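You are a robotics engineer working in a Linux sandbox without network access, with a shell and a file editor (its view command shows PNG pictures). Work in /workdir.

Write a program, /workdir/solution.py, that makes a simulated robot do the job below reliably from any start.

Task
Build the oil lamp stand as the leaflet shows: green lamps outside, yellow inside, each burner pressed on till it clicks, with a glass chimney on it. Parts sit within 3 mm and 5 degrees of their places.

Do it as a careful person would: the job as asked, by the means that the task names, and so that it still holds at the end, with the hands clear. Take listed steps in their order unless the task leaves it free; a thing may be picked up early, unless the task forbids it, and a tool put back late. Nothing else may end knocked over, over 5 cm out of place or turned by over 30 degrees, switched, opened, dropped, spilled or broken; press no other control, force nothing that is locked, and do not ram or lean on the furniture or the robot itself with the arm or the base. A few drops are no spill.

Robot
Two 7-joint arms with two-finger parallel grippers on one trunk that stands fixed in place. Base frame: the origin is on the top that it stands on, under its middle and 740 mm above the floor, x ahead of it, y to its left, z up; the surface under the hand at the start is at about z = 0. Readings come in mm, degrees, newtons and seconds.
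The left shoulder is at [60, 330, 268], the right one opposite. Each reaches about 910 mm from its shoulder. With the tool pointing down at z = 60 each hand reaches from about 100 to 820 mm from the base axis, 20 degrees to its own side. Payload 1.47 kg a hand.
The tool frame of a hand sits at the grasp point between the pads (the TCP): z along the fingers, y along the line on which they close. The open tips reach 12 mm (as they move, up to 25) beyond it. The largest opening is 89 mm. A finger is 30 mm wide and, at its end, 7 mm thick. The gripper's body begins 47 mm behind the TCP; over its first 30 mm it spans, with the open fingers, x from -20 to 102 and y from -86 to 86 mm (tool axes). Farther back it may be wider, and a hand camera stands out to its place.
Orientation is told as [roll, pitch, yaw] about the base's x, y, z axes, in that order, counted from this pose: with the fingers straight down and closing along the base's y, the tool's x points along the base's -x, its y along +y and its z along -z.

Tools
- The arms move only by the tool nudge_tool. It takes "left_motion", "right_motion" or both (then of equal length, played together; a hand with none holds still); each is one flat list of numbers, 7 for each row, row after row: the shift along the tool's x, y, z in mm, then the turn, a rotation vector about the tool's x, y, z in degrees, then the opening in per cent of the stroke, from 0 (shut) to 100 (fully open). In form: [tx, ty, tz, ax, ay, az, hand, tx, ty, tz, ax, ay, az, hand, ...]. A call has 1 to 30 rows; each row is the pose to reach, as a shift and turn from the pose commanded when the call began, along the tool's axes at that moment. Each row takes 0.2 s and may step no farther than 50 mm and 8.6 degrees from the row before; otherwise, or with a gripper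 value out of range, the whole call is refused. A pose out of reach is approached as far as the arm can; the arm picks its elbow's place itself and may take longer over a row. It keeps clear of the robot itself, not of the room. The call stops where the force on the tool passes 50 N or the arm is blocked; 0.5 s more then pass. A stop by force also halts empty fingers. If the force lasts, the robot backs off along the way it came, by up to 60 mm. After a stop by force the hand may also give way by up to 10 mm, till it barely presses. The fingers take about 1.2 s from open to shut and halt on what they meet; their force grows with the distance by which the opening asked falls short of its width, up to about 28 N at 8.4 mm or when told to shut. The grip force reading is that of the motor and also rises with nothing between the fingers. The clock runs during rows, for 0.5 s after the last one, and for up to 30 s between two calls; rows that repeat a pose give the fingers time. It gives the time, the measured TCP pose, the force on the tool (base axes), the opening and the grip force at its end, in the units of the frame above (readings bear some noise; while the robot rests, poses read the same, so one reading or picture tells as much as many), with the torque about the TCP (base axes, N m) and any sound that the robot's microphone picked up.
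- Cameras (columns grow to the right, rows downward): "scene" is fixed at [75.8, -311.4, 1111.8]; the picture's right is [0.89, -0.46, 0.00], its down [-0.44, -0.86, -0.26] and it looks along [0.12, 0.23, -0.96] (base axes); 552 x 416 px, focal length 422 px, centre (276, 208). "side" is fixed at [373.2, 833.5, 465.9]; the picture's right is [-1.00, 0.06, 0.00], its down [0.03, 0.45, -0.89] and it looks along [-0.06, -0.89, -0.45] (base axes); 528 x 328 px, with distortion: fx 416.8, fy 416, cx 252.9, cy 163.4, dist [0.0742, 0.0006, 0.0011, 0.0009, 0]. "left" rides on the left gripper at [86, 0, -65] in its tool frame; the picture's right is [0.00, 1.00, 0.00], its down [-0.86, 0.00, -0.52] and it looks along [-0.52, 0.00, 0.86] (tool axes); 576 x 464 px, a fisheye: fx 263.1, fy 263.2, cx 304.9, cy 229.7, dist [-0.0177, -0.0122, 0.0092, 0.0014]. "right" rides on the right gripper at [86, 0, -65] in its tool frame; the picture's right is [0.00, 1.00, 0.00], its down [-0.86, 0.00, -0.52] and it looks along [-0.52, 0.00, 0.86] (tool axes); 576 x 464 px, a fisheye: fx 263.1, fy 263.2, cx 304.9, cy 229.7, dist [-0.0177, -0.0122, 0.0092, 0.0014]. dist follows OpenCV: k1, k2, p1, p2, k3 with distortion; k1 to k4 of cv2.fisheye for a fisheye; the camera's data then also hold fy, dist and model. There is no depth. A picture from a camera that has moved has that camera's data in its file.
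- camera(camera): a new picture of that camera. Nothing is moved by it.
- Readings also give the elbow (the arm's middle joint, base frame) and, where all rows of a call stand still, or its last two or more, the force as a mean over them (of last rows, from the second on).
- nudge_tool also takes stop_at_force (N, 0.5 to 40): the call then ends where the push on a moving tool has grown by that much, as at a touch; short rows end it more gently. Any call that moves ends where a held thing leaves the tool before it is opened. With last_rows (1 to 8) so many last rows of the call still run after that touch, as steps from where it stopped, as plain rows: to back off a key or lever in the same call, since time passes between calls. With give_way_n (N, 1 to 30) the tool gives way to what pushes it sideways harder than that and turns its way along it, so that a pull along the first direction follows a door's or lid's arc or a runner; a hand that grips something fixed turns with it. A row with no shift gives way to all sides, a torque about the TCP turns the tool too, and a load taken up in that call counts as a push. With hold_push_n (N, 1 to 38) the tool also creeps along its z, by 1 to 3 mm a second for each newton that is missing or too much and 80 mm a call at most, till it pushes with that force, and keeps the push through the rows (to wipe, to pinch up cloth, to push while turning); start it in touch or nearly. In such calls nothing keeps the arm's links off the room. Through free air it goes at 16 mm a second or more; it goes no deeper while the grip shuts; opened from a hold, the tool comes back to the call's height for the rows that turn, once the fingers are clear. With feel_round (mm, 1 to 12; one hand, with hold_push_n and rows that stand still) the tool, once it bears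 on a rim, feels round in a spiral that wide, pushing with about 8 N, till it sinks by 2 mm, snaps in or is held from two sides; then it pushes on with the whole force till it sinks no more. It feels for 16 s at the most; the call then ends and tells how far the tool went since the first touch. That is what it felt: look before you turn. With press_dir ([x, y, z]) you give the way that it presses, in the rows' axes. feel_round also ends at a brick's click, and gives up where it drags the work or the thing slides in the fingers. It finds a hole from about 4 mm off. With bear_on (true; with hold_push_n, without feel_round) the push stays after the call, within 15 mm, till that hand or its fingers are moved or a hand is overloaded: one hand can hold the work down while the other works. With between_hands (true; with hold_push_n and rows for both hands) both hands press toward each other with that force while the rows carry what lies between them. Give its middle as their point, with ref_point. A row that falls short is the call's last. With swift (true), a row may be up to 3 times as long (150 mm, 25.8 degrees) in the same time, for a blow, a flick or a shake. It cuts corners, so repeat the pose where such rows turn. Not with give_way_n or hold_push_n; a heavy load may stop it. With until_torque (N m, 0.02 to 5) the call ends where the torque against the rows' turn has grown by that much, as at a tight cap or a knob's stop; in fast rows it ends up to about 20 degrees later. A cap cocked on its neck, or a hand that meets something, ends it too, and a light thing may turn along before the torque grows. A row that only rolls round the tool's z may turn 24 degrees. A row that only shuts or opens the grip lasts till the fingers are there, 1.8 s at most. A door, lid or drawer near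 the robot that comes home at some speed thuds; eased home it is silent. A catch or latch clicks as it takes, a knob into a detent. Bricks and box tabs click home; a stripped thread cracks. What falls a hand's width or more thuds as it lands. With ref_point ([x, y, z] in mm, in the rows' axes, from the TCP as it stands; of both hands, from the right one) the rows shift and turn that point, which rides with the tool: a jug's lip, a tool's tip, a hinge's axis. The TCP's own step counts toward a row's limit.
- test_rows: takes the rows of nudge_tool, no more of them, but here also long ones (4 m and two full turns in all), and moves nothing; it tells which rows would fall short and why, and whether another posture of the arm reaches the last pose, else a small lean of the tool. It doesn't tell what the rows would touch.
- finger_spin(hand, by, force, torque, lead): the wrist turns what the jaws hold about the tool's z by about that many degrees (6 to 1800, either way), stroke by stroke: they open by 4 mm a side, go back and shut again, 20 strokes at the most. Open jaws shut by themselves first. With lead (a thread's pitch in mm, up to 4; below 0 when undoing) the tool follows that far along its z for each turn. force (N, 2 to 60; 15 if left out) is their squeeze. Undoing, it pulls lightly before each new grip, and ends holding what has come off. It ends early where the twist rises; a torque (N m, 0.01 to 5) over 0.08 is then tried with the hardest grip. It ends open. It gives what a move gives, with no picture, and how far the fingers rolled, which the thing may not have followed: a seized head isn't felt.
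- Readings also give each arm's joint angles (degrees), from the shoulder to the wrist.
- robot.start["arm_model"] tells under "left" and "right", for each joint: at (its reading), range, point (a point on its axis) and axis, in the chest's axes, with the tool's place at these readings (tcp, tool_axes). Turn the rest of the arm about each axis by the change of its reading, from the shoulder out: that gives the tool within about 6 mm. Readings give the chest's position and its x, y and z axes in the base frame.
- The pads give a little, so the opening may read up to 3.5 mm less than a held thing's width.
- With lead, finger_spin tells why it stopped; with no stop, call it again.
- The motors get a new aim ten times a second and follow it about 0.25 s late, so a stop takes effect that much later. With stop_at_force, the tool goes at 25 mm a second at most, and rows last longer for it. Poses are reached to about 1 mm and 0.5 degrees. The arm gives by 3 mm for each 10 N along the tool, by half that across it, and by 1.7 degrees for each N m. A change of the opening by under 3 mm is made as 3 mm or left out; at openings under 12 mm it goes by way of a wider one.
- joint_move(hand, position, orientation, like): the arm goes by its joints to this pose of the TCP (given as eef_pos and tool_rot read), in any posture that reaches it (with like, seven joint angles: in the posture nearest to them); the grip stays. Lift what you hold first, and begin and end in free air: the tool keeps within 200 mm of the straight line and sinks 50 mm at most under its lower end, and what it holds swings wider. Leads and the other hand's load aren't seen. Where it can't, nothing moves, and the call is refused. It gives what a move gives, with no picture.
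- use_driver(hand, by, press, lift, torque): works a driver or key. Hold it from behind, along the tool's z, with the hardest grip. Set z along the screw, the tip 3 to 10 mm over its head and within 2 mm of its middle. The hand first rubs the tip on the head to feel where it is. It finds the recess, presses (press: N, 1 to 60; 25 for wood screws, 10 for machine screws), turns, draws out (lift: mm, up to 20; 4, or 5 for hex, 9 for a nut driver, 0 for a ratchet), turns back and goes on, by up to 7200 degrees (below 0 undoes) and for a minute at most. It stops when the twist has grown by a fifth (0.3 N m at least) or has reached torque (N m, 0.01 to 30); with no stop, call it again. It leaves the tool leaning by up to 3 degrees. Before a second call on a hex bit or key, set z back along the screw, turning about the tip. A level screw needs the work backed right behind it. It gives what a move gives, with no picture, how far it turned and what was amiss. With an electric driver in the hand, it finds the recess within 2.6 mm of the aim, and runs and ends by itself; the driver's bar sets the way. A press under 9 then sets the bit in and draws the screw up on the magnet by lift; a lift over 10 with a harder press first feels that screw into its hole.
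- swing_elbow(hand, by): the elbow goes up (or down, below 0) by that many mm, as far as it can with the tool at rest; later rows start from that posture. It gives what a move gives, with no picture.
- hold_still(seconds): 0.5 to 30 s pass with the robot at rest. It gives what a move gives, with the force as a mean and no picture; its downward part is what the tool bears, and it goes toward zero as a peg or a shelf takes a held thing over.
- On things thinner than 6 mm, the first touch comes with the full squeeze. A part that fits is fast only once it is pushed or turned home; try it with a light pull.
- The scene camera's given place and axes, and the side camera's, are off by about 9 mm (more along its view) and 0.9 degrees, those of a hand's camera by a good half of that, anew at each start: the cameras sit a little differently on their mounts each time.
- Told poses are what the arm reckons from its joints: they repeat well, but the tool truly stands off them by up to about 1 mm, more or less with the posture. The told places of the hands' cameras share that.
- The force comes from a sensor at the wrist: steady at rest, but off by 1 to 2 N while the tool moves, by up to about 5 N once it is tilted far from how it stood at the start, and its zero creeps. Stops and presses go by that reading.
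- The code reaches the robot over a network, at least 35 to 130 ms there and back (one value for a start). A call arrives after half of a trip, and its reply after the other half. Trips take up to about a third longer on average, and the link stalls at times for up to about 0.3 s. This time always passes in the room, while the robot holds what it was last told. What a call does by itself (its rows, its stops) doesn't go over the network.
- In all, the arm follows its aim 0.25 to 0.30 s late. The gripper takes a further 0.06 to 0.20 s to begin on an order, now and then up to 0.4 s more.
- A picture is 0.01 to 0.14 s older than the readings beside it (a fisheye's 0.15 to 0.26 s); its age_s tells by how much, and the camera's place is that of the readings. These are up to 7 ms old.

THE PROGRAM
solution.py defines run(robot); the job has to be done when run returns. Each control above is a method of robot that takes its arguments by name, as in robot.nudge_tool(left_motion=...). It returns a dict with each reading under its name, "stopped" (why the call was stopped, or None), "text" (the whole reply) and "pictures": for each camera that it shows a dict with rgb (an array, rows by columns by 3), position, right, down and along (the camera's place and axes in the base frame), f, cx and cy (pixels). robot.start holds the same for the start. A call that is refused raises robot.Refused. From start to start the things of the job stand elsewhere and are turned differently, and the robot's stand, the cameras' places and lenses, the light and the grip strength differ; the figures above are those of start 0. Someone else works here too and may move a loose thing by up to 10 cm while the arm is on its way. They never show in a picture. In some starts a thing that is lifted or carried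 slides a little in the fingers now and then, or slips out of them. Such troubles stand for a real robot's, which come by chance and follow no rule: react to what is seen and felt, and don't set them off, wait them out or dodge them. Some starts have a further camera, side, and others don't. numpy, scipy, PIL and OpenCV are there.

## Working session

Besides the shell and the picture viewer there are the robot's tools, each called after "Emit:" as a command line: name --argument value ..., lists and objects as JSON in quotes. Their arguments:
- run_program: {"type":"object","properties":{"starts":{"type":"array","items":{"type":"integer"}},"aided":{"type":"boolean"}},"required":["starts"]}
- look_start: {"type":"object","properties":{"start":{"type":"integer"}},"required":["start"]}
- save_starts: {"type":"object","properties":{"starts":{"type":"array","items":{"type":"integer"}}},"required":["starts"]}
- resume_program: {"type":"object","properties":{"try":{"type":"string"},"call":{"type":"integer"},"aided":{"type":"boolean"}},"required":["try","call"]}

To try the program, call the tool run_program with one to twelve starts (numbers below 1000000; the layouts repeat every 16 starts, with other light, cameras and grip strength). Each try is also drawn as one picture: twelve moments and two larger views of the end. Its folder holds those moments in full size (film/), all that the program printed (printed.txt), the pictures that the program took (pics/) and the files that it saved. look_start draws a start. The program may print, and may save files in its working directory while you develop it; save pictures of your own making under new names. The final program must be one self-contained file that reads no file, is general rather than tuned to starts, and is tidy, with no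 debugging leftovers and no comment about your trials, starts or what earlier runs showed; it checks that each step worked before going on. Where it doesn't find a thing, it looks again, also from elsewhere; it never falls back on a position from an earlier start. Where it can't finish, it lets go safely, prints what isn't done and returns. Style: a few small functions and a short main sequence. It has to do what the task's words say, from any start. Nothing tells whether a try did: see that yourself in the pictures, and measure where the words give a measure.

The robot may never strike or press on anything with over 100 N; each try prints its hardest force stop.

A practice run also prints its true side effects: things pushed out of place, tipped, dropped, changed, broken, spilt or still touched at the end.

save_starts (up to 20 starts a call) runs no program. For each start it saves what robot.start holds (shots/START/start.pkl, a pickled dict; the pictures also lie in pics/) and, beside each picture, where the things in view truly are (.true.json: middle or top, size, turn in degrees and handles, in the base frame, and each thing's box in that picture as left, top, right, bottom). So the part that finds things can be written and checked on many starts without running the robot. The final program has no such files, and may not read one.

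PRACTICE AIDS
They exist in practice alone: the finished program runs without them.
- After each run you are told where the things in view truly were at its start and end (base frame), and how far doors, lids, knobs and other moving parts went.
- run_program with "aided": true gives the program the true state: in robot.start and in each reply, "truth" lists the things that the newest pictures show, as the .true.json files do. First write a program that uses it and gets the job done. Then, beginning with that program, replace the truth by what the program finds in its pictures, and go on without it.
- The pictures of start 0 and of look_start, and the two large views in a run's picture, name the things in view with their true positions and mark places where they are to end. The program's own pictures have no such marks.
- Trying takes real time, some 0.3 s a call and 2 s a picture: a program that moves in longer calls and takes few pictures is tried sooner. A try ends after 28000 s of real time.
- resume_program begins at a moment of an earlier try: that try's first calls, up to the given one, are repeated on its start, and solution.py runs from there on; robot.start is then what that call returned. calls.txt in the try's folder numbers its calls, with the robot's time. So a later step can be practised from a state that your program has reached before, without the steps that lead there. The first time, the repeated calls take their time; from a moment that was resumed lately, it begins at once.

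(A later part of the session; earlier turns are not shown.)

```bash
cd /workdir && ls && wc -l src/*.py && cat mk.sh sub.py && cat src/a_head.py src/b_parts.py src/c_view.py
```

```text
__pycache__
base.py
cal1.py
cal2.py
cal3.py
dbg_log.py
ex1.py
ex10.py
ex11.py
ex12.py
ex2.py
ex3.py
ex4.py
ex5.py
ex6.py
ex7.py
ex8.py
ex9.py
fitlib.py
g1.py
geo.py
lf.py
m5.npy
mk.sh
mont.py
off.py
old
pics
pr.sh
rep.py
runs
seg.sh
shots
solution.py
src
start0
sub.py
t1.py
t10.py
t11.py
t12.py
t13.py
t14.py
t2.py
t3.py
t4.py
t5.py
t6.py
t7.py
t8.py
t9.py
t_leaf.py
tr.py
v
x.sh
xbase.py
   88 src/a_head.py
  110 src/b_parts.py
  141 src/c_view.py
  139 src/d_hand.py
   77 src/e_room.py
  202 src/f_survey.py
  279 src/g_build.py
 1036 total
#!/bin/bash
# mk.sh dbg | final
cd /workdir
if [ "$1" = final ]; then cat src/*.py | grep -v '#dbg' > solution.py; else cat src/*.py dbg_log.py > solution.py; fi
python3 -m py_compile solution.py && wc -l solution.py
def sub(f,a,b,cnt=1):
    f='/workdir/src/'+f; s=open(f).read(); assert a in s,(f,a); open(f,'w').write(s.replace(a,b,cnt))
def cut(f,a,b,new):
    """replace from start of a up to (not incl.) b"""
    f='/workdir/src/'+f; s=open(f).read(); i=s.index(a); j=s.index(b,i) if b else len(s); open(f,'w').write(s[:i]+new+s[j:])
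"""Builds the oil lamp stand: two posts, the rail, four tanks, four burners, four chimneys.

Lengths are mm, angles degrees, forces newtons; a pose is a 4 x 4 matrix in the base frame.
"""
import itertools
import re
from collections import namedtuple
from contextlib import suppress

import cv2
import numpy as np
from scipy import ndimage
from scipy.optimize import least_squares
from scipy.spatial.transform import Rotation


class Trouble(Exception):
    """A step did not go as planned."""


class NoWay(Trouble):
    """The arm can't get to a place in the way that was planned."""


# ---------------------------------------------------------------- geometry

def pose(x=0, y=0, z=0, roll=0, pitch=0, yaw=0):
    m = np.eye(4)
    m[:3, :3] = Rotation.from_euler("xyz", [roll, pitch, yaw], degrees=True).as_matrix()
    m[:3, 3] = x, y, z
    return m


DOWN = pose(pitch=180)
inv = np.linalg.inv


def moved(m, points):
    return np.asarray(points, float) @ m[:3, :3].T + m[:3, 3]


def raised(m, by):
    return pose(z=by) @ m


def heading(m):
    return np.degrees(np.arctan2(-m[0, 1], m[1, 1]))


def wrap(angle, period=360):
    return (angle + period / 2) % period - period / 2


def apart(a, b):
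    """Horizontal distance between two poses."""
    return np.hypot(*(a[:2, 3] - b[:2, 3]))


def difference(a, b):
    """Shift and turn from pose a to pose b, along the axes of a."""
    d = inv(a) @ b
    return np.r_[d[:3, 3], Rotation.from_matrix(d[:3, :3]).as_rotvec(degrees=True)]


def displaced(m, change):
    """The opposite of difference()."""
    d = np.eye(4)
    d[:3, :3] = Rotation.from_rotvec(change[3:], degrees=True).as_matrix()
    d[:3, 3] = change[:3]
    return m @ d


def block(xs, ys, zs, step=12):
    """Points that fill a box."""
    axes = [np.linspace(a, b, int(abs(b - a) / step) + 2) for a, b in (xs, ys, zs)]
    return np.array(list(itertools.product(*axes)))


def unit(vectors):
    return vectors / (np.linalg.norm(vectors, axis=-1, keepdims=True) + 1e-9)


def sample(image, uv, how=cv2.INTER_LINEAR):
    """The image's values at a two-dimensional array of (column, row) places."""
    uv = np.clip(uv, -9, 9999).astype(np.float32)
    return cv2.remap(image, uv[..., 0], uv[..., 1], how)


# ---------------------------------------------------------------- the parts

PEGS, HOLES = (-172, 172), (-117, -39, 39, 117)
FOOT_TOP = 28


def ring(x, z, radius):
    """Points on a level circle, each with its tangent."""
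    a = np.linspace(0, 2 * np.pi, int(10 + 1.3 * radius), endpoint=False)
    c, s, zero = np.cos(a), np.sin(a), 0 * a
    return np.c_[x + radius * c, radius * s, z + zero, -s, c, zero]


def segment(a, b, step):
    """Points on a straight edge, each with its tangent."""
    way = np.subtract(b, a)
    count = int(np.linalg.norm(way) / step) + 1
    return np.c_[a + np.outer(np.arange(count) + 0.5, way) / count, np.tile(way / np.linalg.norm(way), (count, 1))]


def turned(profile, rings=()):
    """The outline of a turned shape, given by (radius, height) corners, as a function of the eye's place."""
    creases = [ring(0, z, radius) for radius, z in [*profile, *rings] if radius > 0]
    section = np.zeros((1000, 400), np.uint8)
    corners = np.array([(-2, profile[0][1]), *profile, (-2, profile[-1][1])]) + (0, 5)
    section = cv2.erode(cv2.fillPoly(section, [np.int32(10 * corners)], 1), np.ones((7, 7)))

    def outline(eye):
        edges = list(creases)
        for (r1, z1), (r2, z2) in zip(profile, profile[1:]):
            grazing = (r1 + (r2 - r1) / max(z2 - z1, 1) * (eye[2] - z1)) / np.hypot(*eye[:2])
            if z2 - z1 > 2 and abs(grazing) < 1:
                for a in np.arctan2(eye[1], eye[0]) + np.arccos(grazing) * np.array([1, -1]):
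                    c, s = np.cos(a), np.sin(a)
                    edges.append(segment((r1 * c, r1 * s, z1), (r2 * c, r2 * s, z2), 3))
        edges = np.concatenate(edges)
        rays = edges[:, None, :3] + unit(eye - edges[:, None, :3]) * np.arange(1, 70, 1.5)[:, None]
        inside = sample(section, 10 * np.stack([np.hypot(rays[..., 0], rays[..., 1]), rays[..., 2] + 5], -1))
        return edges[~inside.any(1)]
    return outline


def board(half_x, half_y, top, eye):
    """The top edges of a board, and the bottom edges that face the eye."""
    corners = np.array([(1, 1), (-1, 1), (-1, -1), (1, -1), (1, 1)]) * (half_x, half_y)
    return [segment((*a, z), (*b, z), 12) for a, b in zip(corners, corners[1:]) for z in (top, 0)
            if z or (eye[:2] - a) @ (a + b) > 0]


def rail_outline(eye):
    holes = [ring(x, 16, 18.75) for x in HOLES] + [ring(x, 16, 7.4) for x in PEGS]
    return np.concatenate(board(195, 28, 16, eye) + holes)


def foot_outline(eye):
    pegs = [PEG.outline(eye - (x, 0, FOOT_TOP)) + (x, 0, FOOT_TOP, 0, 0, 0) for x in PEGS]
    return np.concatenate(board(205, 50, FOOT_TOP - 3, eye) + pegs)


def leaflet_outline(_):
    """An A3 sheet that leans back by 30 degrees."""
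    corners = np.array([(0, 210, 0), (0, -210, 0), (148.5, -210, 257), (148.5, 210, 257), (0, 210, 0)])
    return np.concatenate([segment(a, b, 12) for a, b in zip(corners, corners[1:])])


PEG_SHAPE = [(9.5, 0), (9.5, 26), (7.5, 31)]
POST_SHAPE = [(17, 0), (17, 62), (7, 62), (7, 82), (4.3, 87)]
TANK_SHAPE = [(18, 0), (18, 14), (24, 14), (24, 46), (20, 50), (11.3, 50), (11.3, 56.5), (10, 58)]
BURNER_SHAPE = [(16, 0), (16, 8), (21.6, 8), (21.6, 19), (18.3, 19), (18.3, 11), (4, 11), (4, 26), (2.8, 26), (2.8, 33)]
CHIMNEY_SHAPE = [(16, 0), (16, 10), (20.3, 22), (20.3, 31), (15.5, 47), (15.5, 56)]

# faintest: the least likeness() that counts as seeing it; rim: radius and height of its most telling circle;
# tips: how high the finger tips stay above its underside; depth: how far it sinks onto its seat.
Kind = namedtuple("Kind", "name outline length width height faintest rim tips depth", defaults=[None] * 3)
LEAFLET = Kind("leaflet", leaflet_outline, 420, 0, 257, 0.4)
FOOT = Kind("foot", foot_outline, 410, 100, FOOT_TOP, 0.3)
PEG = Kind("peg", turned(PEG_SHAPE), 0, 19, 31, 0.35)
RAIL = Kind("rail", rail_outline, 390, 56, 16, 0.45, None, 2.5, 25)
POST = Kind("post", turned(POST_SHAPE, [(17.4, 40)]), 0, 34, 87, 0.4, (17, 62), 28, 31)
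TANK = Kind("tank", turned(TANK_SHAPE), 0, 48, 58, 0.45, (23, 47), 21, 14)
BURNER = Kind("burner", turned(BURNER_SHAPE), 0, 43, 33, 0.4, (20, 19), 5, 7)
CHIMNEY = Kind("chimney", turned(CHIMNEY_SHAPE, [(14, 56)]), 0, 40.5, 56, 0.22, (15, 56), 12.5, 8)

# How far a part may be off where it is expected, along and about its own axes.
ON_TABLE, ON_STAND, IN_HAND = (10, 10, 0, 0, 0, 3), (4, 4, 0, 0, 0, 1), (2, 1, 2, 0, 2, 0.2)

# An upright box with rounded corners, from the table up to its top.
Solid = namedtuple("Solid", "pose half_x half_y radius top")


class Thing:
    """A part; its pose is that of the middle of its underside."""

    def __init__(self, kind, place, colour=None):
        self.kind, self.pose, self.colour = kind, place, colour

    def solid(self):
        kind, flat = self.kind, pose(*self.pose[:2, 3], yaw=heading(self.pose))
        size = (kind.length / 2, kind.width / 2, 0) if kind.length else (0, 0, kind.width / 2)
        return Solid(flat, *size, self.pose[2, 3] + kind.height)

    def blocks(self):
        """Point clouds whose hulls cover the part, in its own frame."""
        kind = self.kind
        if kind.length:
            ends = np.linspace(-kind.length / 2, kind.length / 2, 9)
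            return [block(xs, (-kind.width / 2, kind.width / 2), (0, kind.height), 60) for xs in zip(ends, ends[1:])]
        return [np.concatenate([kind.outline(np.array([x, 0, 200.0]))[::2, :3] for x in (-200, 200)])]


# ---------------------------------------------------------------- pictures

def edge_field(rgb, floor):
    """The edge direction at each pixel as a doubled-angle vector; short where the edge is under the floor."""
    gx, gy = (cv2.Sobel(rgb, -1, dx, 1 - dx, scale=1 / 8) for dx in (1, 0))
    energy = (gx * gx + gy * gy).sum(2)
    return np.dstack([(gx * gx - gy * gy).sum(2), (2 * gx * gy).sum(2)]) / (energy + floor)[..., None]


def doubled(directions):
    x, y = np.moveaxis(directions, -1, 0)
    return np.stack([x * x - y * y, 2 * x * y], -1)


class View:
    """A picture with its camera; a hand's camera rides on that hand's calibrated mount."""

    def __init__(self, picture, hand=None):
        self.picture, self.hand = picture, hand
        self.rgb = picture["rgb"].astype(np.float32)
        self.told = np.eye(4)
        self.told[:3] = np.array([picture[k] for k in ("right", "down", "along", "position")]).T
        self.usable = np.zeros(self.rgb.shape[:2], np.float32)
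        self.usable[3:-3, 3:-3] = 1
        if hand:
            self.tool = self.told @ inv(CAMERA)
            self.tool[:3, 3] = hand.pose[:3, 3]
            self.told = self.tool @ CAMERA
            rows, columns = np.indices(self.usable.shape)
            self.usable *= np.hypot(columns - picture["cx"], rows - picture["cy"]) < 1.05 * picture["f"]
            self.hide(self.tool, hand_blocks(hand.width), 4 if hand.mount.any() else 20)
        self.smooth = cv2.GaussianBlur(self.rgb, None, 0.7)
        slope = sum(cv2.Sobel(self.smooth, -1, dx, 1 - dx, scale=1 / 8) ** 2 for dx in (1, 0)).sum(2)
        self.noise = np.percentile(slope[self.usable > 0], 30) + 0.05
        self.edges = edge_field(self.smooth, 8 * self.noise)

    def hide(self, place, blocks, margin=4):
        """Leaves out the part of the picture that these point clouds cover."""
        covered = np.zeros(self.usable.shape, np.uint8)
        for points in blocks:
            cv2.fillConvexPoly(covered, cv2.convexHull(self.project(moved(place, points)).astype(np.int32)), 1)
        self.usable = self.usable * (cv2.dilate(covered, np.ones((2 * margin + 1,) * 2)) == 0)

    def camera(self):
        return displaced(self.told, self.hand.mount) if self.hand else self.told

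    def pixels(self, points):
        """Where points, given in the camera's frame, lie in the picture."""
        p = self.picture
        x, y, z = np.moveaxis(points, -1, 0)
        if p.get("model") == "fisheye":
            off = np.hypot(x, y) + 1e-9
            angle = np.arctan2(off, z)
            scale = angle * np.polyval([*p["dist"][::-1], 1], np.minimum(angle, 1.3) ** 2) / off
        else:
            scale = 1 / np.maximum(z, 1)
        return np.stack([p["cx"] + p["f"] * scale * x, p["cy"] + p.get("fy", p["f"]) * scale * y], -1)

    def project(self, points):
        return self.pixels(moved(inv(self.camera()), points))

    def sees(self, uv):
        return sample(self.usable, uv) > 0.99


class Sighting:
    """A thing's outline laid over a view, and slid by up to so many pixels to where it fits best."""

    def __init__(self, thing, view, slide=0):
        self.thing, self.view = thing, view
        edges = thing.kind.outline(moved(inv(thing.pose), view.camera()[:3, 3]))
        uv = view.project(moved(thing.pose, edges[:, :3]))
        along = unit(view.project(moved(thing.pose, edges[:, :3] + 0.1 * edges[:, 3:])) - uv)
        seen = view.sees(uv[None])[0]
        self.points, self.uv, self.normals = edges[seen, :3], uv[seen], along[seen, ::-1] * (1, -1)
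        self.share, self.score = seen.mean(), 0
        if seen.any():
            shifts = np.array(list(itertools.product(range(-slide, slide + 1), repeat=2)))
            scores = (sample(view.edges, self.uv + shifts[:, None]) * doubled(self.normals)).sum(2).mean(1)
            self.uv, self.score = self.uv + shifts[scores.argmax()], scores.max()

    def snap(self, reach):
        """Moves each point across the outline onto the edge that the picture shows there."""
        steps = np.arange(-reach - 1, reach + 1.1, 0.5)
        across = self.uv[:, None] + steps[:, None] * self.normals[:, None]
        along = self.normals[:, None, ::-1] * (1, -1)
        colours = sum(sample(self.view.rgb, across + k * along, cv2.INTER_CUBIC) for k in (-1.5, -0.5, 0.5, 1.5)) / 4
        slope = np.linalg.norm(colours[:, 2:] - colours[:, :-2], axis=2)
        a, b, c = slope[:, :-2], slope[:, 1:-1], slope[:, 2:]
        merit = b * (b >= np.maximum(a, c)) / (1 + (steps[2:-2] / reach) ** 2)
        best = np.arange(len(b)), merit.argmax(1)
        between = 0.25 * (a - c)[best] / np.minimum((a - 2 * b + c)[best], -1e-6)
        self.uv = self.uv + (steps[2:-2][best[1]] + between)[:, None] * self.normals
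        self.weights = merit[best] ** 2 / (merit[best] ** 2 + 30 * self.view.noise)

    def misses(self, change):
        """The outline's distances from its edges, once the thing and the camera are displaced."""
        to_camera = inv(displaced(self.view.camera(), change[6:])) @ displaced(self.thing.pose, change[:6])
        return ((self.view.pixels(moved(to_camera, self.points)) - self.uv) * self.normals).sum(1)


def fit(things, views, spread, slide, hands=()):
    """Moves the things, and the camera mounts of these hands, till outlines and pictures agree.
    spread: how far the things may be expected to be off, along and about their own axes."""
    unknowns = [*things, *hands]
    stiffness = 1 / np.maximum([*spread] * len(things) + [5, 5, 5, 0.6, 0.6, 0.6] * len(hands), 1e-3) ** 2
    total = np.concatenate([np.zeros(6 * len(things))] + [hand.mount for hand in hands])
    for reach in (3, 2.5, 2, 1.5, 1.5):
        terms = []
        for thing, view in itertools.product(things, views):
            sighting = Sighting(thing, view, slide if reach == 3 else 0)
            if sighting.share > 0.2 and sighting.score > 0.1:
                sighting.snap(reach)
                misses = sighting.misses(np.zeros(12))
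                slopes = np.zeros((len(misses), len(total)))
                for offset, owner in ((0, thing), (6, view.hand)):
                    for k in range(6 * (owner in unknowns)):
                        nudged = sighting.misses(0.01 * np.eye(12)[offset + k])
                        slopes[:, 6 * unknowns.index(owner) + k] = (nudged - misses) / 0.01
                terms.append((misses, slopes, sighting.weights))
        if not terms:
            return
        misses, slopes, weights = map(np.concatenate, zip(*terms))
        step = np.zeros(len(total))
        for tolerance in np.geomspace(10, reach / 4, 8):
            weighted = slopes.T * weights / (1 + ((misses + slopes @ step) / tolerance) ** 2)
            step = -np.linalg.solve(weighted @ slopes + np.diag(stiffness), weighted @ misses + stiffness * total)
        total += step
        for thing, change in zip(things, step.reshape(-1, 6)):
            thing.pose = displaced(thing.pose, change)
        for hand, mount in zip(hands, total.reshape(-1, 6)[len(things):]):
            hand.mount = mount.copy()


def likeness(thing, views, slide=0):
    """How well the thing's outline agrees with the pictures, from 0 to 1; near views count most."""
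    sightings = [Sighting(thing, view, slide) for view in views]
    weights = [(s.share > (0.2 if thing.kind.length else 0.4)) * s.share / np.sum((s.view.told - thing.pose)[:3, 3] ** 2) for s in sightings]
    return np.dot(weights, [s.score for s in sightings]) / (sum(weights) + 1e-12)
```

```bash
cd /workdir && cat src/d_hand.py src/e_room.py
```

```text
# ---------------------------------------------------------------- the hands

STROKE = 88.8
CAMERA = pose(86.3, 0, -64.7) @ pose(pitch=-31.1) @ pose(yaw=90)


def tip_reach(width):
    """How far the finger tips stand out beyond the TCP; they advance as they shut."""
    return np.sqrt(2989 - (width / 2 - 9.4) ** 2) - 30


def hand_blocks(width):
    """Fingers, knuckles, links and body as point clouds in the tool frame."""
    tip, half = tip_reach(width), width / 2
    finger = [(15, 7, 0, 15), (15, 13, 15, 38), (19, 20, 38, 52), (12, 33, 52, 62), (12, 45, 62, 78)]
    blocks = [block((-x, x), (s * half, s * (half + y)), (tip - a, tip - b))
              for x, y, a, b in finger for s in (1, -1)]
    return blocks + [block((-22, 22), (y, y + 26), (-47, -100), 25) for y in range(-52, 52, 26)]


def hand_points(width):
    camera = block((70, 110), (-16, 16), (-56, -95), 20)
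    wrist = block((-42, 42), (-55, 55), (-90, -260), 60)
    return np.concatenate(hand_blocks(width) + [camera, wrist])


class Hand:
    """One arm. Long moves are planned in polar poses about its shoulder: radius,
    azimuth (outward is positive), height, wrist turn and lean about the closing line."""

    def __init__(self, robot, name):
        self.robot, self.name = robot, name
        self.side = 1 if name == "left" else -1
        self.shoulder = np.array([*robot.start["arm_model"][name]["point"][0][:2], robot.start["chest position"][2]])
        self.mount = np.zeros(6)
        self.opening = STROKE
        self.held, self.grip, self.first_seen, self.clicked = None, None, None, False
        self.read(robot.start)
        self.aim = self.pose

    def read(self, reply):
        def value(key):
            return np.array(reply[f"{self.name}_{key}"], float)
        self.pose = pose(*value("eef_pos"), *value("tool_rot")) @ DOWN
        self.force, self.width, self.joints = value("force"), float(value("width")), value("joint angles")
        self.clicked |= bool(re.search(r"heard:.*(snap|click)", reply["text"]))
        self.stopped, self.fell_short = bool(reply["stopped"]), "out of reach" in reply["text"]

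    def rows(self, poses):
        opening = 100 * min(self.opening / STROKE, 1)
        return {f"{self.name}_motion": [float(v) for p in poses for v in (*difference(self.aim, p), opening)]}

    def play(self, poses, **options):
        """Runs through the poses; tells whether the hand came to their end."""
        for first in range(0, len(poses), 30):
            part = poses[first:first + 30]
            self.read(self.robot.nudge_tool(**self.rows(part), **options))
            if self.stopped or self.fell_short:
                self.aim = self.pose
                return False
            self.aim = part[-1]
        return True

    def line(self, goal, step=30):
        change = difference(self.aim, goal)
        count = int(max(np.linalg.norm(change[:3]) / step, np.linalg.norm(change[3:]) / 7)) + 1
        return [displaced(self.aim, change * (k + 1) / count) for k in range(count)]

    def follow(self, poses):
        """A move through free air."""
        if not self.play(poses + poses[-1:]):
            raise (Trouble if self.stopped else NoWay)(f"the {self.name} hand was held up on its way")
        self.aim = displaced(self.aim, 0.5 * difference(self.aim, self.pose))

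    def glide(self, goal, step=30):
        self.follow(self.line(goal, step))

    def swing(self, polar):
        """Goes by the joints to a polar pose, with the elbow up."""
        radius, azimuth, _, turn, lean = polar
        goal = self.place_of(polar)
        like = [-azimuth, (radius - 480) / 5, 0, 205 - radius / 4.8, 0, 80, turn - 180]
        try:
            self.read(self.robot.joint_move(
                hand=self.name, position=goal[:3, 3].tolist(), orientation=[0, float(lean), float(heading(goal))],
                like=[float(angle) for angle in like]))
        except self.robot.Refused:
            return self.follow(self.arc(self.polar(), polar))
        self.aim = self.pose
        if self.stopped:
            raise Trouble(f"the {self.name} hand was held up on its way")

    def jaws(self, opening):
        self.opening = opening
        self.play([self.aim])

    def reaches(self, poses):
        return "fall short" not in self.robot.test_rows(**self.rows(poses))["text"]

    def wrist(self, tool):
        """Where the forearm meets the wrist, with the tool at this pose."""
        axis = tool[:3, 2]
        top = tool[:3, 3] - 247 * axis
        inward = (self.shoulder - top) * (1, 1, 0)
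        return top + 76 * unit(inward - (inward @ axis) * axis)

    def spans(self, tool):
        """Whether the pose is neither too far from the shoulder nor too near to either shoulder."""
        wrist, other = self.wrist(tool) - self.shoulder, pose(*self.shoulder * (1, -1, 1))
        return np.hypot(*wrist[:2]) > 108 and np.linalg.norm(wrist) < 640 and apart(tool, other) > 215

    def place_of(self, polar):
        radius, azimuth, z, turn, lean = polar
        a = np.radians(azimuth)
        x, y = self.shoulder[:2] + radius * np.array([np.cos(a), self.side * np.sin(a)])
        return pose(x, y, z, 0, lean, self.side * (azimuth + turn)) @ DOWN

    def polar_of(self, tool, near=170):
        x, y = tool[:2, 3] - self.shoulder[:2]
        azimuth = np.degrees(np.arctan2(self.side * y, x))
        turn = near + wrap(self.side * heading(tool) - azimuth - near)
        lean = np.degrees(np.arcsin(tool[2, 0]))
        return np.array([np.hypot(x, y), azimuth, tool[2, 3], turn, lean])

    def polar(self):
        return self.polar_of(self.aim, near=self.joints[6] + 180)

    def arc(self, a, b):
        """The poses on the way between two polar poses."""
        d = b - a
        length = np.linalg.norm([d[0], d[2], np.radians(d[1]) * max(a[0], b[0])])
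        count = int(max(length / 35, np.hypot(d[1] + d[3], d[4]) / 7.5)) + 1
        return [self.place_of(a + d * (k + 1) / count) for k in range(count)]

    def look(self):
        self.read(self.robot.hold_still(seconds=0.5))
        return View(self.robot.camera(camera=self.name)["pictures"][self.name], self)


# ---------------------------------------------------------------- the room

class Room:
    """What is known of the table: the leaflet, the loose parts and the stand as built so far."""

    def __init__(self, hands, leaflet):
        self.hands, self.leaflet = hands, leaflet
        self.fixed = [Solid(pose(*hand.shoulder[:2]), 0, 0, 50, 330) for hand in hands]
        self.fixed += [Solid(pose(), 0, 0, 45, 110), Solid(pose(-10), 75, 25, 0, 120), Solid(pose(-70), 40, 0, 25, 700)]
        self.loose, self.built, self.clutter = [], [], []

    def solids(self, but=()):
        return self.fixed + self.clutter + [thing.solid() for thing in self.loose + self.built if thing not in but]

    def clearance(self, points, but=()):
        """The distance of each point from the nearest thing on the table, or from the wall."""
        u, v, z = np.moveaxis(moved(inv(self.leaflet), points), -1, 0)
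        gap = np.minimum(200 - u, np.maximum.reduce([0.5 * z - 0.866 * u, abs(v) - 215, z - 265]))
        for solid in self.solids(but):
            gap = np.minimum(gap, np.maximum(aside(solid, points), z - solid.top))
        return gap


def aside(solid, points):
    """The horizontal distance of points from a solid."""
    x, y, _ = np.moveaxis(abs(moved(inv(solid.pose), points)), -1, 0)
    return np.hypot(np.maximum(x - solid.half_x, 0), np.maximum(y - solid.half_y, 0)) - solid.radius


def room_for(hand, room, poses, opening=None, load=None, but=()):
    """The clearance of the hand, its wrist and its load at each of the poses."""
    points = hand_points(hand.width if opening is None else opening)
    if load is not None:
        points = np.concatenate([points, load])
    wrists = np.array([hand.wrist(p) for p in poses])
    return np.minimum(room.clearance(np.array([moved(p, points) for p in poses]), but).min(1),
                      room.clearance(wrists - (0, 0, 60), but))


def route(hand, room, goal):
    """The polar stops of a clear way to the goal: up, round and down again."""
    start = hand.polar()
    load = moved(hand.grip, np.concatenate(hand.held.blocks())) if hand.held else None
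    ways = []
    for rise, widest in itertools.product((0, 70, 140, -70), (700, 560, 400, 260, 200)):
        height = min(max(start[2], goal[2]) + rise, 400)
        stops = [start] + [np.array([min(max(q[0], 230), widest), q[1], height, *q[3:]]) for q in (start, goal)] + [goal]
        if all(hand.spans(hand.place_of(q)) for q in stops[1:3]):
            gaps = room_for(hand, room, [p for a, b in zip(stops, stops[1:]) for p in hand.arc(a, b)], load=load)
            if gaps.min() >= min(25, gaps[0] - 1, gaps[-1] - 1):
                return stops
            ways.append((gaps.min(), stops))
    gap, stops = max(ways, key=lambda way: way[0], default=(0, None))
    if gap < 8:
        raise NoWay(f"no clear way for the {hand.name} hand")
    return stops


def travel(hand, room, goal):
    start, up, over, goal = route(hand, room, np.array(goal, float))
    if np.linalg.norm(up - start) > 3:
        hand.follow(hand.arc(start, up))
    legs = int(abs(over[1] - up[1]) / 55) + 1
    for k in range(legs):
        hand.swing(up + (over - up) * (k + 1) / legs)
    if np.linalg.norm(goal - over) > 3:
        hand.follow(hand.arc(over, goal))


def park(hand, room):
    """Draws the hand back beside its shoulder, out of the other hand's way."""
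    spots = [np.array([230, azimuth, 340, 90, 0]) for azimuth in (60, 90, 30)]
    spot = max(spots, key=lambda q: min(room_for(hand, room, [hand.place_of(q)])[0], 50))
    if np.linalg.norm(hand.polar() - spot) > 15:
        travel(hand, room, spot)
```

```bash
cd /workdir && cat src/f_survey.py
```

```text
# ---------------------------------------------------------------- finding things

def table_grid(z, step):
    x, y = np.meshgrid(np.arange(-200, 1000, step), np.arange(-900, 900, step), indexing="ij")
    return np.stack([x, y, np.full(x.shape, z)], -1).astype(float)


def plan_views(views, measure, grid):
    """What each view shows of a measure at the grid's points; NaN where it doesn't see them."""
    places = [view.project(grid) for view in views]
    return np.array([np.where(view.sees(uv), sample(measure(view), uv), np.nan) for view, uv in zip(views, places)])


def vote(views, test, grid):
    """The share of the views in which each grid point passes a test on its colour."""
    votes = plan_views(views, lambda view: test(*tint(view)).astype(np.float32), grid)
    return (np.nansum(votes, 0) / (np.isfinite(votes).sum(0) + 0.3)).astype(np.float32)


def tint(view):
    """How much redder than green, and how much greener than blue, each pixel is than the table."""
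    uv = view.project(table_grid(0, 20)[15:36, 15:78])
    logs = np.log(view.smooth + 5)
    table = sample(logs, uv)[view.sees(uv)]
    red, green, blue = np.moveaxis(logs - (np.median(table, 0) if len(table) > 50 else 0), -1, 0)
    return red - green, green - blue


def match(image, grid, pattern, angles):
    """Where and how turned pattern(x, y), a map of +1, 0 and -1, fits a plan view best."""
    step = grid[1, 0, 0] - grid[0, 0, 0]
    span = np.arange(-(420 // step), 420 // step + 1) * step
    x, y = np.meshgrid(span, span, indexing="ij")
    found = []
    for angle in angles:
        c, s = np.cos(np.radians(angle)), np.sin(np.radians(angle))
        kernel = pattern(c * x + s * y, c * y - s * x).astype(np.float32)
        kernel = kernel / np.where(kernel > 0, (kernel > 0).sum(), (kernel < 0).sum()).astype(np.float32)
        score = cv2.filter2D(image, -1, kernel, borderType=cv2.BORDER_CONSTANT)
        at = np.unravel_index(score.argmax(), score.shape)
        found.append((score[at], pose(*grid[at][:2], yaw=angle)))
    return max(found, key=lambda f: f[0])[1]


def find_leaflet(views):
    """The middle of the leaflet's lower edge, with x toward the wall behind it."""
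    def brightness(view):
        grey = cv2.morphologyEx(view.rgb.mean(2), cv2.MORPH_CLOSE, np.ones((13, 13)))
        uv = view.project(grid[40:90, 60:165])
        return grey / np.percentile(sample(grey, uv)[view.sees(uv)], 40)

    def pattern(x, y):
        sheet = (0 < x) & (x < 50) & (abs(y) < 215)
        return 1 * sheet - ((-50 < x) & (x < 0) & (abs(y) < 400)) - ((0 < x) & (x < 90) & (abs(abs(y) - 325) < 90))

    grid = table_grid(0, 8)
    white = np.nan_to_num(np.clip(np.fmin.reduce(plan_views(views, brightness, grid)) * 5 - 6.5, -0.5, 0.5))
    return match(cv2.morphologyEx(white, cv2.MORPH_CLOSE, np.ones((7, 7))), grid, pattern, range(-80, 81, 2))


def refine_leaflet(views, room):
    sheet = Thing(LEAFLET, room.leaflet)
    for slide in (16, 4):
        fit([sheet], views, (30, 30, 0, 0, 0, 5), slide)
    print('  leaflet', difference(room.leaflet, sheet.pose).round(), round(likeness(sheet, views), 2), end='')  #dbg
    if likeness(sheet, views) > LEAFLET.faintest:
        room.leaflet = sheet.pose


def find_board(kind, views, test):
    def pattern(x, y):
        beyond = np.maximum(abs(x) - kind.length / 2, abs(y) - kind.width / 2)
        return 1 * (beyond < 0) - ((0 < beyond) & (beyond < 30))

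    grid = table_grid(kind.height * 0.7, 4)
    return Thing(kind, match(vote(views, test, grid), grid, pattern, range(0, 180, 2)))


def rim_spots(kind, views, room):
    """The places where the views agree on a circle like this kind's rim, best first."""
    radius, height = kind.rim
    grid = table_grid(height, 2)
    offsets = 2 * np.moveaxis(np.mgrid[-14:15, -14:15], 0, -1)
    band = np.exp(-(np.linalg.norm(offsets, axis=2) - radius) ** 2 / 4)
    kernel = (doubled(unit(offsets[..., ::-1])) * band[..., None] / band.sum()).astype(np.float32)
    field, weight = 0, 0.3
    for view in views:
        near = np.float32(400 ** 2 / np.sum((grid - view.told[:3, 3]) ** 2, -1))
        uv = view.project(grid)
        seen = cv2.erode(np.float32(view.sees(uv)), None) * near ** 2
        field, weight = field + edge_field(sample(view.smooth, uv), 15 * view.noise) * seen[..., None], weight + seen
    score = sum(cv2.filter2D(field[..., k] / weight, -1, kernel[..., k]) for k in (0, 1))
    peaks = (score == ndimage.maximum_filter(score, 11)) & (score > 0.1)
    spots = grid[peaks][np.argsort(-score[peaks])] * (1, 1, 0)
    return [pose(*spot) for spot in spots[room.clearance(spots + (0, 0, 10)) > 10][:24]]


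def find_small_parts(views, room):
    """Adds the turned parts that stand on the free table, the most convincing first."""
    guesses = [Thing(kind, spot) for kind in (POST, TANK, BURNER, CHIMNEY) for spot in rim_spots(kind, views, room)]
    scores = [likeness(guess, views, 1) for guess in guesses]
    for k in np.argsort(scores)[::-1]:
        thing = guesses[k]
        if scores[k] > thing.kind.faintest and room.clearance(thing.pose[:3, 3] + (0, 0, 5)) > 15:
            fit([thing], views, ON_TABLE, 1)
            if thing.kind is TANK:
                thing.colour = colour_of(thing, views)
            room.loose.append(thing)
            print(thing.kind.name[:2] + (thing.colour or ' ')[0], *thing.pose[:2, 3].round().astype(int), '%.2f' % scores[k], end=', ')  #dbg


def colour_of(tank, views):
    body = moved(tank.pose, block((-14, 14), (-14, 14), (30, 30), 7))[None]
    return "green" if np.nanmedian(plan_views(views, lambda view: tint(view)[0], body)) < -0.3 else "yellow"


def find_clutter(views, room):
    """Brightly coloured things that are none of the parts."""
    grid = table_grid(30, 4)
    bright = vote(views, lambda redder, greener: (greener > 0.25) | (redder < -0.3), grid) > 0.5
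    labels, count = ndimage.label(ndimage.binary_opening(bright & (room.clearance(grid * (1, 1, 0)) > 15), iterations=2))
    for label in range(1, count + 1):
        centre, radius = cv2.minEnclosingCircle(np.float32(grid[labels == label][:, :2]))
        if 15 < radius < 90:
            room.clutter.append(Solid(pose(*centre), 0, 0, radius + 10, 120))
            print('cl', np.round(centre), round(radius), end='')  #dbg


def tour(hand, room):
    """Pictures of this hand's side of the table, from a wide and a narrow ring."""
    spots = [(340, 60, 290, 90, 0)] + [(520, azimuth, 290, 90, 0) for azimuth in (45, 15, -15, -45)]
    spots += [(330, -60, 290, 90, 0)] + [(340, azimuth, 290, 250, 0) for azimuth in (-65, -35, 0, 35, 70)]
    views = []
    for spot in map(np.array, spots):
        while spot[0] > 240 and room_for(hand, room, [hand.place_of(spot)])[0] < 30:
            spot[0] -= 40
        if room_for(hand, room, [hand.place_of(spot)])[0] >= 30:
            with suppress(NoWay):
                travel(hand, room, spot)
                views.append(hand.look())
    park(hand, room)
    return views


def find_stand(views, room):
    """Finds the foot; what is built on it goes where the foot has gone."""
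    foot = find_board(FOOT, views, lambda redder, greener: (redder > 0.3) & (greener > 0.1))
    fit([foot], views, ON_TABLE, 8)
    print('  foot', foot.pose[:2, 3].round(1), round(heading(foot.pose), 1), round(likeness(foot, views), 2), TRUE(foot))  #dbg
    if likeness(foot, views) < FOOT.faintest / (1 + bool(room.built)):
        raise Trouble("the foot is not to be seen")
    before = heading(room.built[0].pose) if room.built else 90
    foot.pose = pose(*foot.pose[:2, 3], yaw=before + wrap(heading(foot.pose) - before, 180))
    if room.built:
        shift = foot.pose @ inv(room.built[0].pose)
        for thing in room.built:
            thing.pose = shift @ thing.pose
    else:
        room.built = [foot] + [Thing(PEG, foot.pose @ pose(x, 0, FOOT_TOP)) for x in PEGS]


def calibrate(hand, room, views):
    """Refines the camera's mount with low views round a part, as near as those in which it will work."""
    things = [thing for thing in room.loose if thing.kind is not CHIMNEY]
    best = pose(*hand.shoulder) @ pose(350, -100 * hand.side)
    views = [view for view in views if view.hand is hand]
    for thing in sorted(things, key=lambda thing: apart(thing.pose, best)):
        radius, azimuth = hand.polar_of(thing.pose)[:2]
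        spots = [(radius, azimuth, 135, turn, 0) for turn in (30, 120, 210, 300)]
        poses = [hand.place_of(spot) for spot in spots]
        if radius > 230 and hand.spans(poses[0]) and room_for(hand, room, poses).min() > 25:
            for spot in spots:
                with suppress(NoWay):
                    travel(hand, room, spot)
                    views.append(hand.look())
            break
    fit(things, views, ON_TABLE, 2, [hand])
    print('  mount', hand.mount.round(2), CALL())  #dbg
    park(hand, room)


def survey(room):
    """Looks over the whole table. The first time, the rail also serves to calibrate the hands' cameras."""
    for hand in room.hands:
        park(hand, room)
    views = [view for hand in room.hands for view in tour(hand, room)]
    room.loose, room.clutter = [], []
    if all(thing.kind is not RAIL for thing in room.built):
        rail = find_board(RAIL, views, lambda redder, greener: (greener > 0.3) & (0 < redder) & (redder < 0.35))
        for slide in (12, 4):
            fit([rail], views, ON_TABLE, slide, () if room.built else room.hands)
        print('  rail', rail.pose[:2, 3].round(1), round(heading(rail.pose), 1), round(likeness(rail, views), 2), TRUE(rail), [h.mount.round(2) for h in room.hands])  #dbg
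        if likeness(rail, views) > RAIL.faintest:
            room.loose.append(rail)
    refine_leaflet(views, room)
    find_stand(views, room)
    find_small_parts(views, room)
    find_clutter(views, room)
    print()  #dbg
    return views
```

```bash
cd /workdir && cat src/g_build.py
```

```text
# ---------------------------------------------------------------- planning a move

LEANS = (0, 15, -15, 30, -30)


class Slot:
    """A place for a part: on one support, across two, or with none on the bare table."""

    def __init__(self, kind, supports, offset, colour=None):
        self.kind, self.supports, self.offset, self.colour = kind, supports, offset, colour

    def pose(self):
        if not self.supports:
            return self.offset
        seats = [support.pose @ self.offset for support in self.supports]
        if len(seats) == 1:
            return pose(*seats[0][:3, 3])
        a, b = (seat[:3, 3] for seat in seats)
        return pose(*(a + b) / 2, yaw=np.degrees(np.arctan2(b[1] - a[1], b[0] - a[0])))


def empty_slots(room):
    """The places that can be filled now, in the leaflet's order and from left to right."""
    def built(kind):
        return sorted((thing for thing in room.built if thing.kind is kind), key=lambda thing: -thing.pose[1, 3])

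    slots = [Slot(POST, [peg], pose()) for peg in built(PEG)]
    slots += [Slot(RAIL, posts, pose(z=62)) for posts in itertools.combinations(built(POST), 2)]
    slots += [Slot(TANK, [rail], pose(x, 0, 2), "green" if abs(x) > 80 else "yellow")
              for rail in built(RAIL) for x in sorted(HOLES, key=lambda x: -x * rail.pose[1, 0])]
    slots += [Slot(BURNER, [tank], pose(z=52.3)) for tank in built(TANK)]
    slots += [Slot(CHIMNEY, [burner], pose(z=11)) for burner in built(BURNER)]
    return [slot for slot in slots if all(apart(thing.pose, slot.pose()) > 20 for thing in built(slot.kind))]


def grip_pose(kind, place, yaw, lean):
    """The tool's pose when it holds an upright part at this place."""
    height = kind.tips + 15 * abs(np.sin(np.radians(lean))) + 10 * np.cos(np.radians(lean))
    return pose(*place[:3, 3] + (0, 0, height), 0, lean, yaw) @ DOWN @ pose(z=10 - tip_reach(kind.width))


def way_to_take(hand, kind, tool):
    """From the pose that looks at a loose part down to the grip."""
    return [raised(tool, height) for height in (110, 70, 30, 0)]


def way_to_put(hand, kind, tool):
    """From the pose that looks past the held part at its seat down to the seat."""
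    polar = hand.polar_of(tool)
    if kind is RAIL:
        lookout = polar + (0, 0, 150, 90 if polar[3] < 170 else -90, 0)
        return [hand.place_of(lookout), *hand.arc(lookout, polar + (0, 0, 150, 0, 0))[2::3], raised(tool, 60), tool]
    above = raised(tool, kind.height + 25)
    return [pose(*-40 * unit(tool[:2, 0])) @ above, above, raised(tool, 30), tool]


def rated_ways(hand, room, kind, place, lean, way, margin, but):
    """The (cost, poses) of each way to hold a part at this place, the roomiest first."""
    found = []
    for yaw in heading(place) + np.arange(0, 360, 180 if kind.length else 15):
        poses = way(hand, kind, grip_pose(kind, place, yaw, lean))
        radius, _, _, turn, _ = hand.polar_of(poses[-1])
        if 5 < turn < 335 and all(map(hand.spans, poses)):
            gap = room_for(hand, room, poses, kind.width + 2 * margin, but=but).min()
            if gap > 3:
                found.append((60 / min(gap, 30) + abs(turn - 110) / 200 + radius / 500 + max(radius - 620, 0) / 12, poses))
    return sorted(found, key=lambda rated: rated[0])


def takes(hand, room, thing, lean):
    return rated_ways(hand, room, thing.kind, thing.pose, lean, way_to_take, 10, [thing])


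def puts(hand, room, thing, slot, lean):
    return rated_ways(hand, room, thing.kind, slot.pose(), lean, way_to_put, 5, [thing, *slot.supports])


def plans(room, thing, slot):
    """The (hand, lean) with which the thing can be both taken and put in the slot, the easiest first."""
    found = []
    for lean, hand in itertools.product(LEANS, room.hands):
        if len(found) < 2 or abs(lean) / 3 + 5 < min(cost for cost, _ in found):
            take = takes(hand, room, thing, lean)
            put = take and puts(hand, room, thing, slot, lean)
            if put:
                found.append((abs(lean) / 3 + take[0][0] + put[0][0], (hand, lean)))
    print('  plans', ' '.join('%s%d:%.0f' % (h.name[0], l, c) for c, (h, l) in sorted(found, key=lambda r: r[0])[:3]))  #dbg
    return [plan for _, plan in sorted(found, key=lambda rated: rated[0])]


# ---------------------------------------------------------------- taking and putting

def locate(thing, view, spread, slide):
    """Where a near view shows the thing; it must be about where it is expected."""
    seen = Thing(thing.kind, thing.pose)
    fit([seen], [view], spread, slide)
    print('    see', thing.kind.name, difference(thing.pose, seen.pose).round(1), round(likeness(seen, [view]), 2), TRUE(seen), CALL())  #dbg
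    if likeness(seen, [view]) < 0.8 * thing.kind.faintest:
        raise Trouble(f"the {thing.kind.name} is not where it was")
    return seen.pose


def arrive(hand, room, ways):
    """Travels to the start of the first way that the arm can go through; gives the tool's heading at its end."""
    for _, poses in ways[:6]:
        with suppress(NoWay):
            travel(hand, room, hand.polar_of(poses[0]))
            if hand.reaches(poses):
                return heading(poses[-1])
    raise NoWay(f"the {hand.name} hand can't get there")


def seen_in_hand(hand, view, slide):
    """The held part's pose in the tool frame, as a picture shows it."""
    return inv(view.tool) @ locate(Thing(hand.held.kind, view.tool @ hand.grip), view, IN_HAND, slide)


def take(hand, room, thing, lean):
    kind = thing.kind
    hand.opening = kind.width + 20
    yaw = arrive(hand, room, takes(hand, room, thing, lean))
    hand.jaws(kind.width + 20)
    thing.pose = locate(thing, hand.look(), ON_TABLE, 12)
    if kind.length:
        yaw += wrap(heading(thing.pose) - yaw, 180)
    tool = grip_pose(kind, thing.pose, yaw, lean)
    hand.glide(raised(tool, 70))
    if not hand.play(hand.line(tool, 10) + [tool], stop_at_force=8):
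        raise Trouble(f"something is in the way of the {kind.name}")
    hand.jaws(0)
    print('    grip', hand.width, hand.force, CALL())  #dbg
    if abs(hand.width - kind.width) > 4:
        raise Trouble(f"the {kind.name} is not in the {hand.name} hand")
    room.loose.remove(thing)
    hand.held, hand.grip, hand.clicked = thing, inv(hand.pose) @ pose(*thing.pose[:3, 3], yaw=heading(hand.pose)), False
    hand.grip[1, 3] = 0
    hand.first_seen = seen_in_hand(hand, hand.look(), 3)
    hand.glide(raised(tool, 110), 20)


def aim_at(hand, room, slot, yaw):
    """One look tells whether the part has slid in the fingers and where its seat is; gives the tool's pose there."""
    thing, view = hand.held, hand.look()
    now_seen = seen_in_hand(hand, view, 8)
    print('    slid', difference(hand.first_seen, now_seen).round(1))  #dbg
    if np.linalg.norm(difference(hand.first_seen, now_seen) * (1, 1, 0.5, 0.3, 0.3, 0.3)) > 1.5:
        hand.grip, hand.first_seen = now_seen @ inv(hand.first_seen) @ hand.grip, now_seen
    view.hide(view.tool @ hand.grip, thing.blocks(), 6)
    for other in room.built:
        if slot.supports and other.pose[2, 3] > slot.supports[0].pose[2, 3] + 1:
            view.hide(other.pose, other.blocks())
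    for support in slot.supports:
        support.pose = locate(support, view, ON_STAND, 8)
    place = slot.pose()
    if thing.kind.length:
        yaw += wrap(heading(place) - yaw, 180)
    return pose(*place[:3, 3], yaw=yaw) @ inv(hand.grip)


def press(hand, limit, done):
    """Pushes down in small steps till done() or up to a force, and eases off again.
    The springy arm would tip the stand, so each step also steers against side force and drift."""
    start, rest, steer = hand.pose, hand.force, np.zeros(3)
    slant = 0.4 * unit((hand.shoulder - start[:3, 3]) * (1, 1, 0))
    for _ in range(40):
        force, drift = hand.force - rest, (hand.pose - start)[:3, 3]
        print('     ', (hand.aim - start)[:3, 3].round(1), drift.round(1), force.round(1))  #dbg
        if done() or force[2] > limit:
            break
        if force[2] > 1:
            steer += (0.2 * force - 0.4 * drift) * (1, 1, 0)
        spring = max(hand.pose[2, 3] - hand.aim[2, 3], 0)
        spring += min(1 + 0.3 * spring, 2.5)
        if not hand.play([pose(*steer + spring * slant + (0, 0, drift[2] - spring)) @ start] * 2):
            break
    hand.play(hand.line(hand.pose, 3))


def lower(hand, kind, tool):
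    """Lowers the part onto its seat; tells whether it got there."""
    def seated():
        return hand.pose[2, 3] < tool[2, 3] + 2

    hand.glide(raised(tool, kind.depth + 4), 15)
    hand.play(hand.line(tool, 1.5), stop_at_force=3)
    print('    touch', difference(tool, hand.pose).round(1), hand.force, CALL())  #dbg
    if not seated():
        press(hand, 8, seated)
    return seated()


def let_go(hand, rise):
    hand.jaws(hand.held.kind.width + 10)
    hand.held = None
    hand.glide(raised(hand.aim, rise), 20)


def click(hand, burner):
    """Presses on the burner's rim with both finger tips till it clicks."""
    rim = pose(*burner.pose[:3, 3] + (0, 0, BURNER.rim[1]), yaw=heading(hand.aim)) @ DOWN @ pose(z=-tip_reach(33))
    hand.glide(raised(rim, 20))
    hand.jaws(33)
    hand.glide(raised(rim, 2), 6)
    press(hand, 40, lambda: hand.clicked)
    hand.opening = BURNER.width + 10
    hand.play(hand.line(raised(hand.aim, 60), 5))
    return hand.clicked


def put(hand, room, slot, lean):
    thing, kind = hand.held, hand.held.kind
    tool = aim_at(hand, room, slot, arrive(hand, room, puts(hand, room, thing, slot, lean)))
    hand.glide(raised(tool, hand.aim[2, 3] - tool[2, 3]))
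    if not lower(hand, kind, raised(tool, 2.5 * (kind is BURNER and bool(slot.supports)))):
        raise Trouble(f"the {kind.name} doesn't go onto its seat")
    thing.pose = pose(*(hand.pose @ hand.grip)[:2, 3], slot.pose()[2, 3], yaw=heading(tool))
    (room.built if slot.supports else room.loose).append(thing)
    let_go(hand, 35 if kind is BURNER else kind.height + 45)
    if kind is BURNER and slot.supports and not click(hand, thing):
        raise Trouble("the burner doesn't click")
    locate(thing, hand.look(), (2, 2, 2, 2, 2, 0.5), 5)


def fill(room, slot):
    """Brings the first fitting part that can be handled, counted from the left, to the slot."""
    parts = [thing for thing in room.loose if thing.kind is slot.kind and thing.colour == slot.colour]
    for thing in sorted(parts, key=lambda thing: -thing.pose[1, 3]):
        print(thing.kind.name, thing.pose[:2, 3].round(), '->', slot.pose()[:3, 3].round(), CALL(), end='')  #dbg
        for hand, lean in plans(room, thing, slot):
            for other in room.hands:
                if other is not hand:
                    park(other, room)
            try:
                take(hand, room, thing, lean)
            except NoWay:
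                if not hand.held:
                    continue
            return put(hand, room, slot, lean)
    raise Trouble(f"no {slot.kind.name} can be brought to its place")


def free_hand(hand, room):
    """Gets the hand out of whatever it was doing; a part that it still holds goes back where it stood."""
    if hand.held and abs(hand.width - hand.held.kind.width) > 4:
        hand.held = None
    if not hand.held:
        hand.jaws(min(hand.width + 10, STROKE))
    hand.play(hand.line(raised(hand.aim, np.clip(260 - hand.aim[2, 3], 0, 100)), 15))
    if hand.held:
        put(hand, room, Slot(hand.held.kind, [], hand.held.pose), 15 * round(hand.polar()[4] / 15))


def build(room):
    for attempt in range(6):
        try:
            if attempt:
                for hand in room.hands:
                    free_hand(hand, room)
                survey(room)
            while empty_slots(room):
                fill(room, empty_slots(room)[0])
            return
        except Trouble as trouble:
            print(f"Looking again: {trouble}.")
            if 'thud' in str([r['text'] for _, _, r in REC.log]): return  #dbg


def run(robot):
    hands = [Hand(robot, name) for name in ("left", "right")]
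    pictures = robot.start["pictures"]
    room = Room(hands, find_leaflet([View(pictures["scene"])] + [View(pictures[hand.name], hand) for hand in hands]))
    views = survey(room)
    for hand in hands:
        calibrate(hand, room, views)
    build(room)
    for hand in hands:
        park(hand, room)
```

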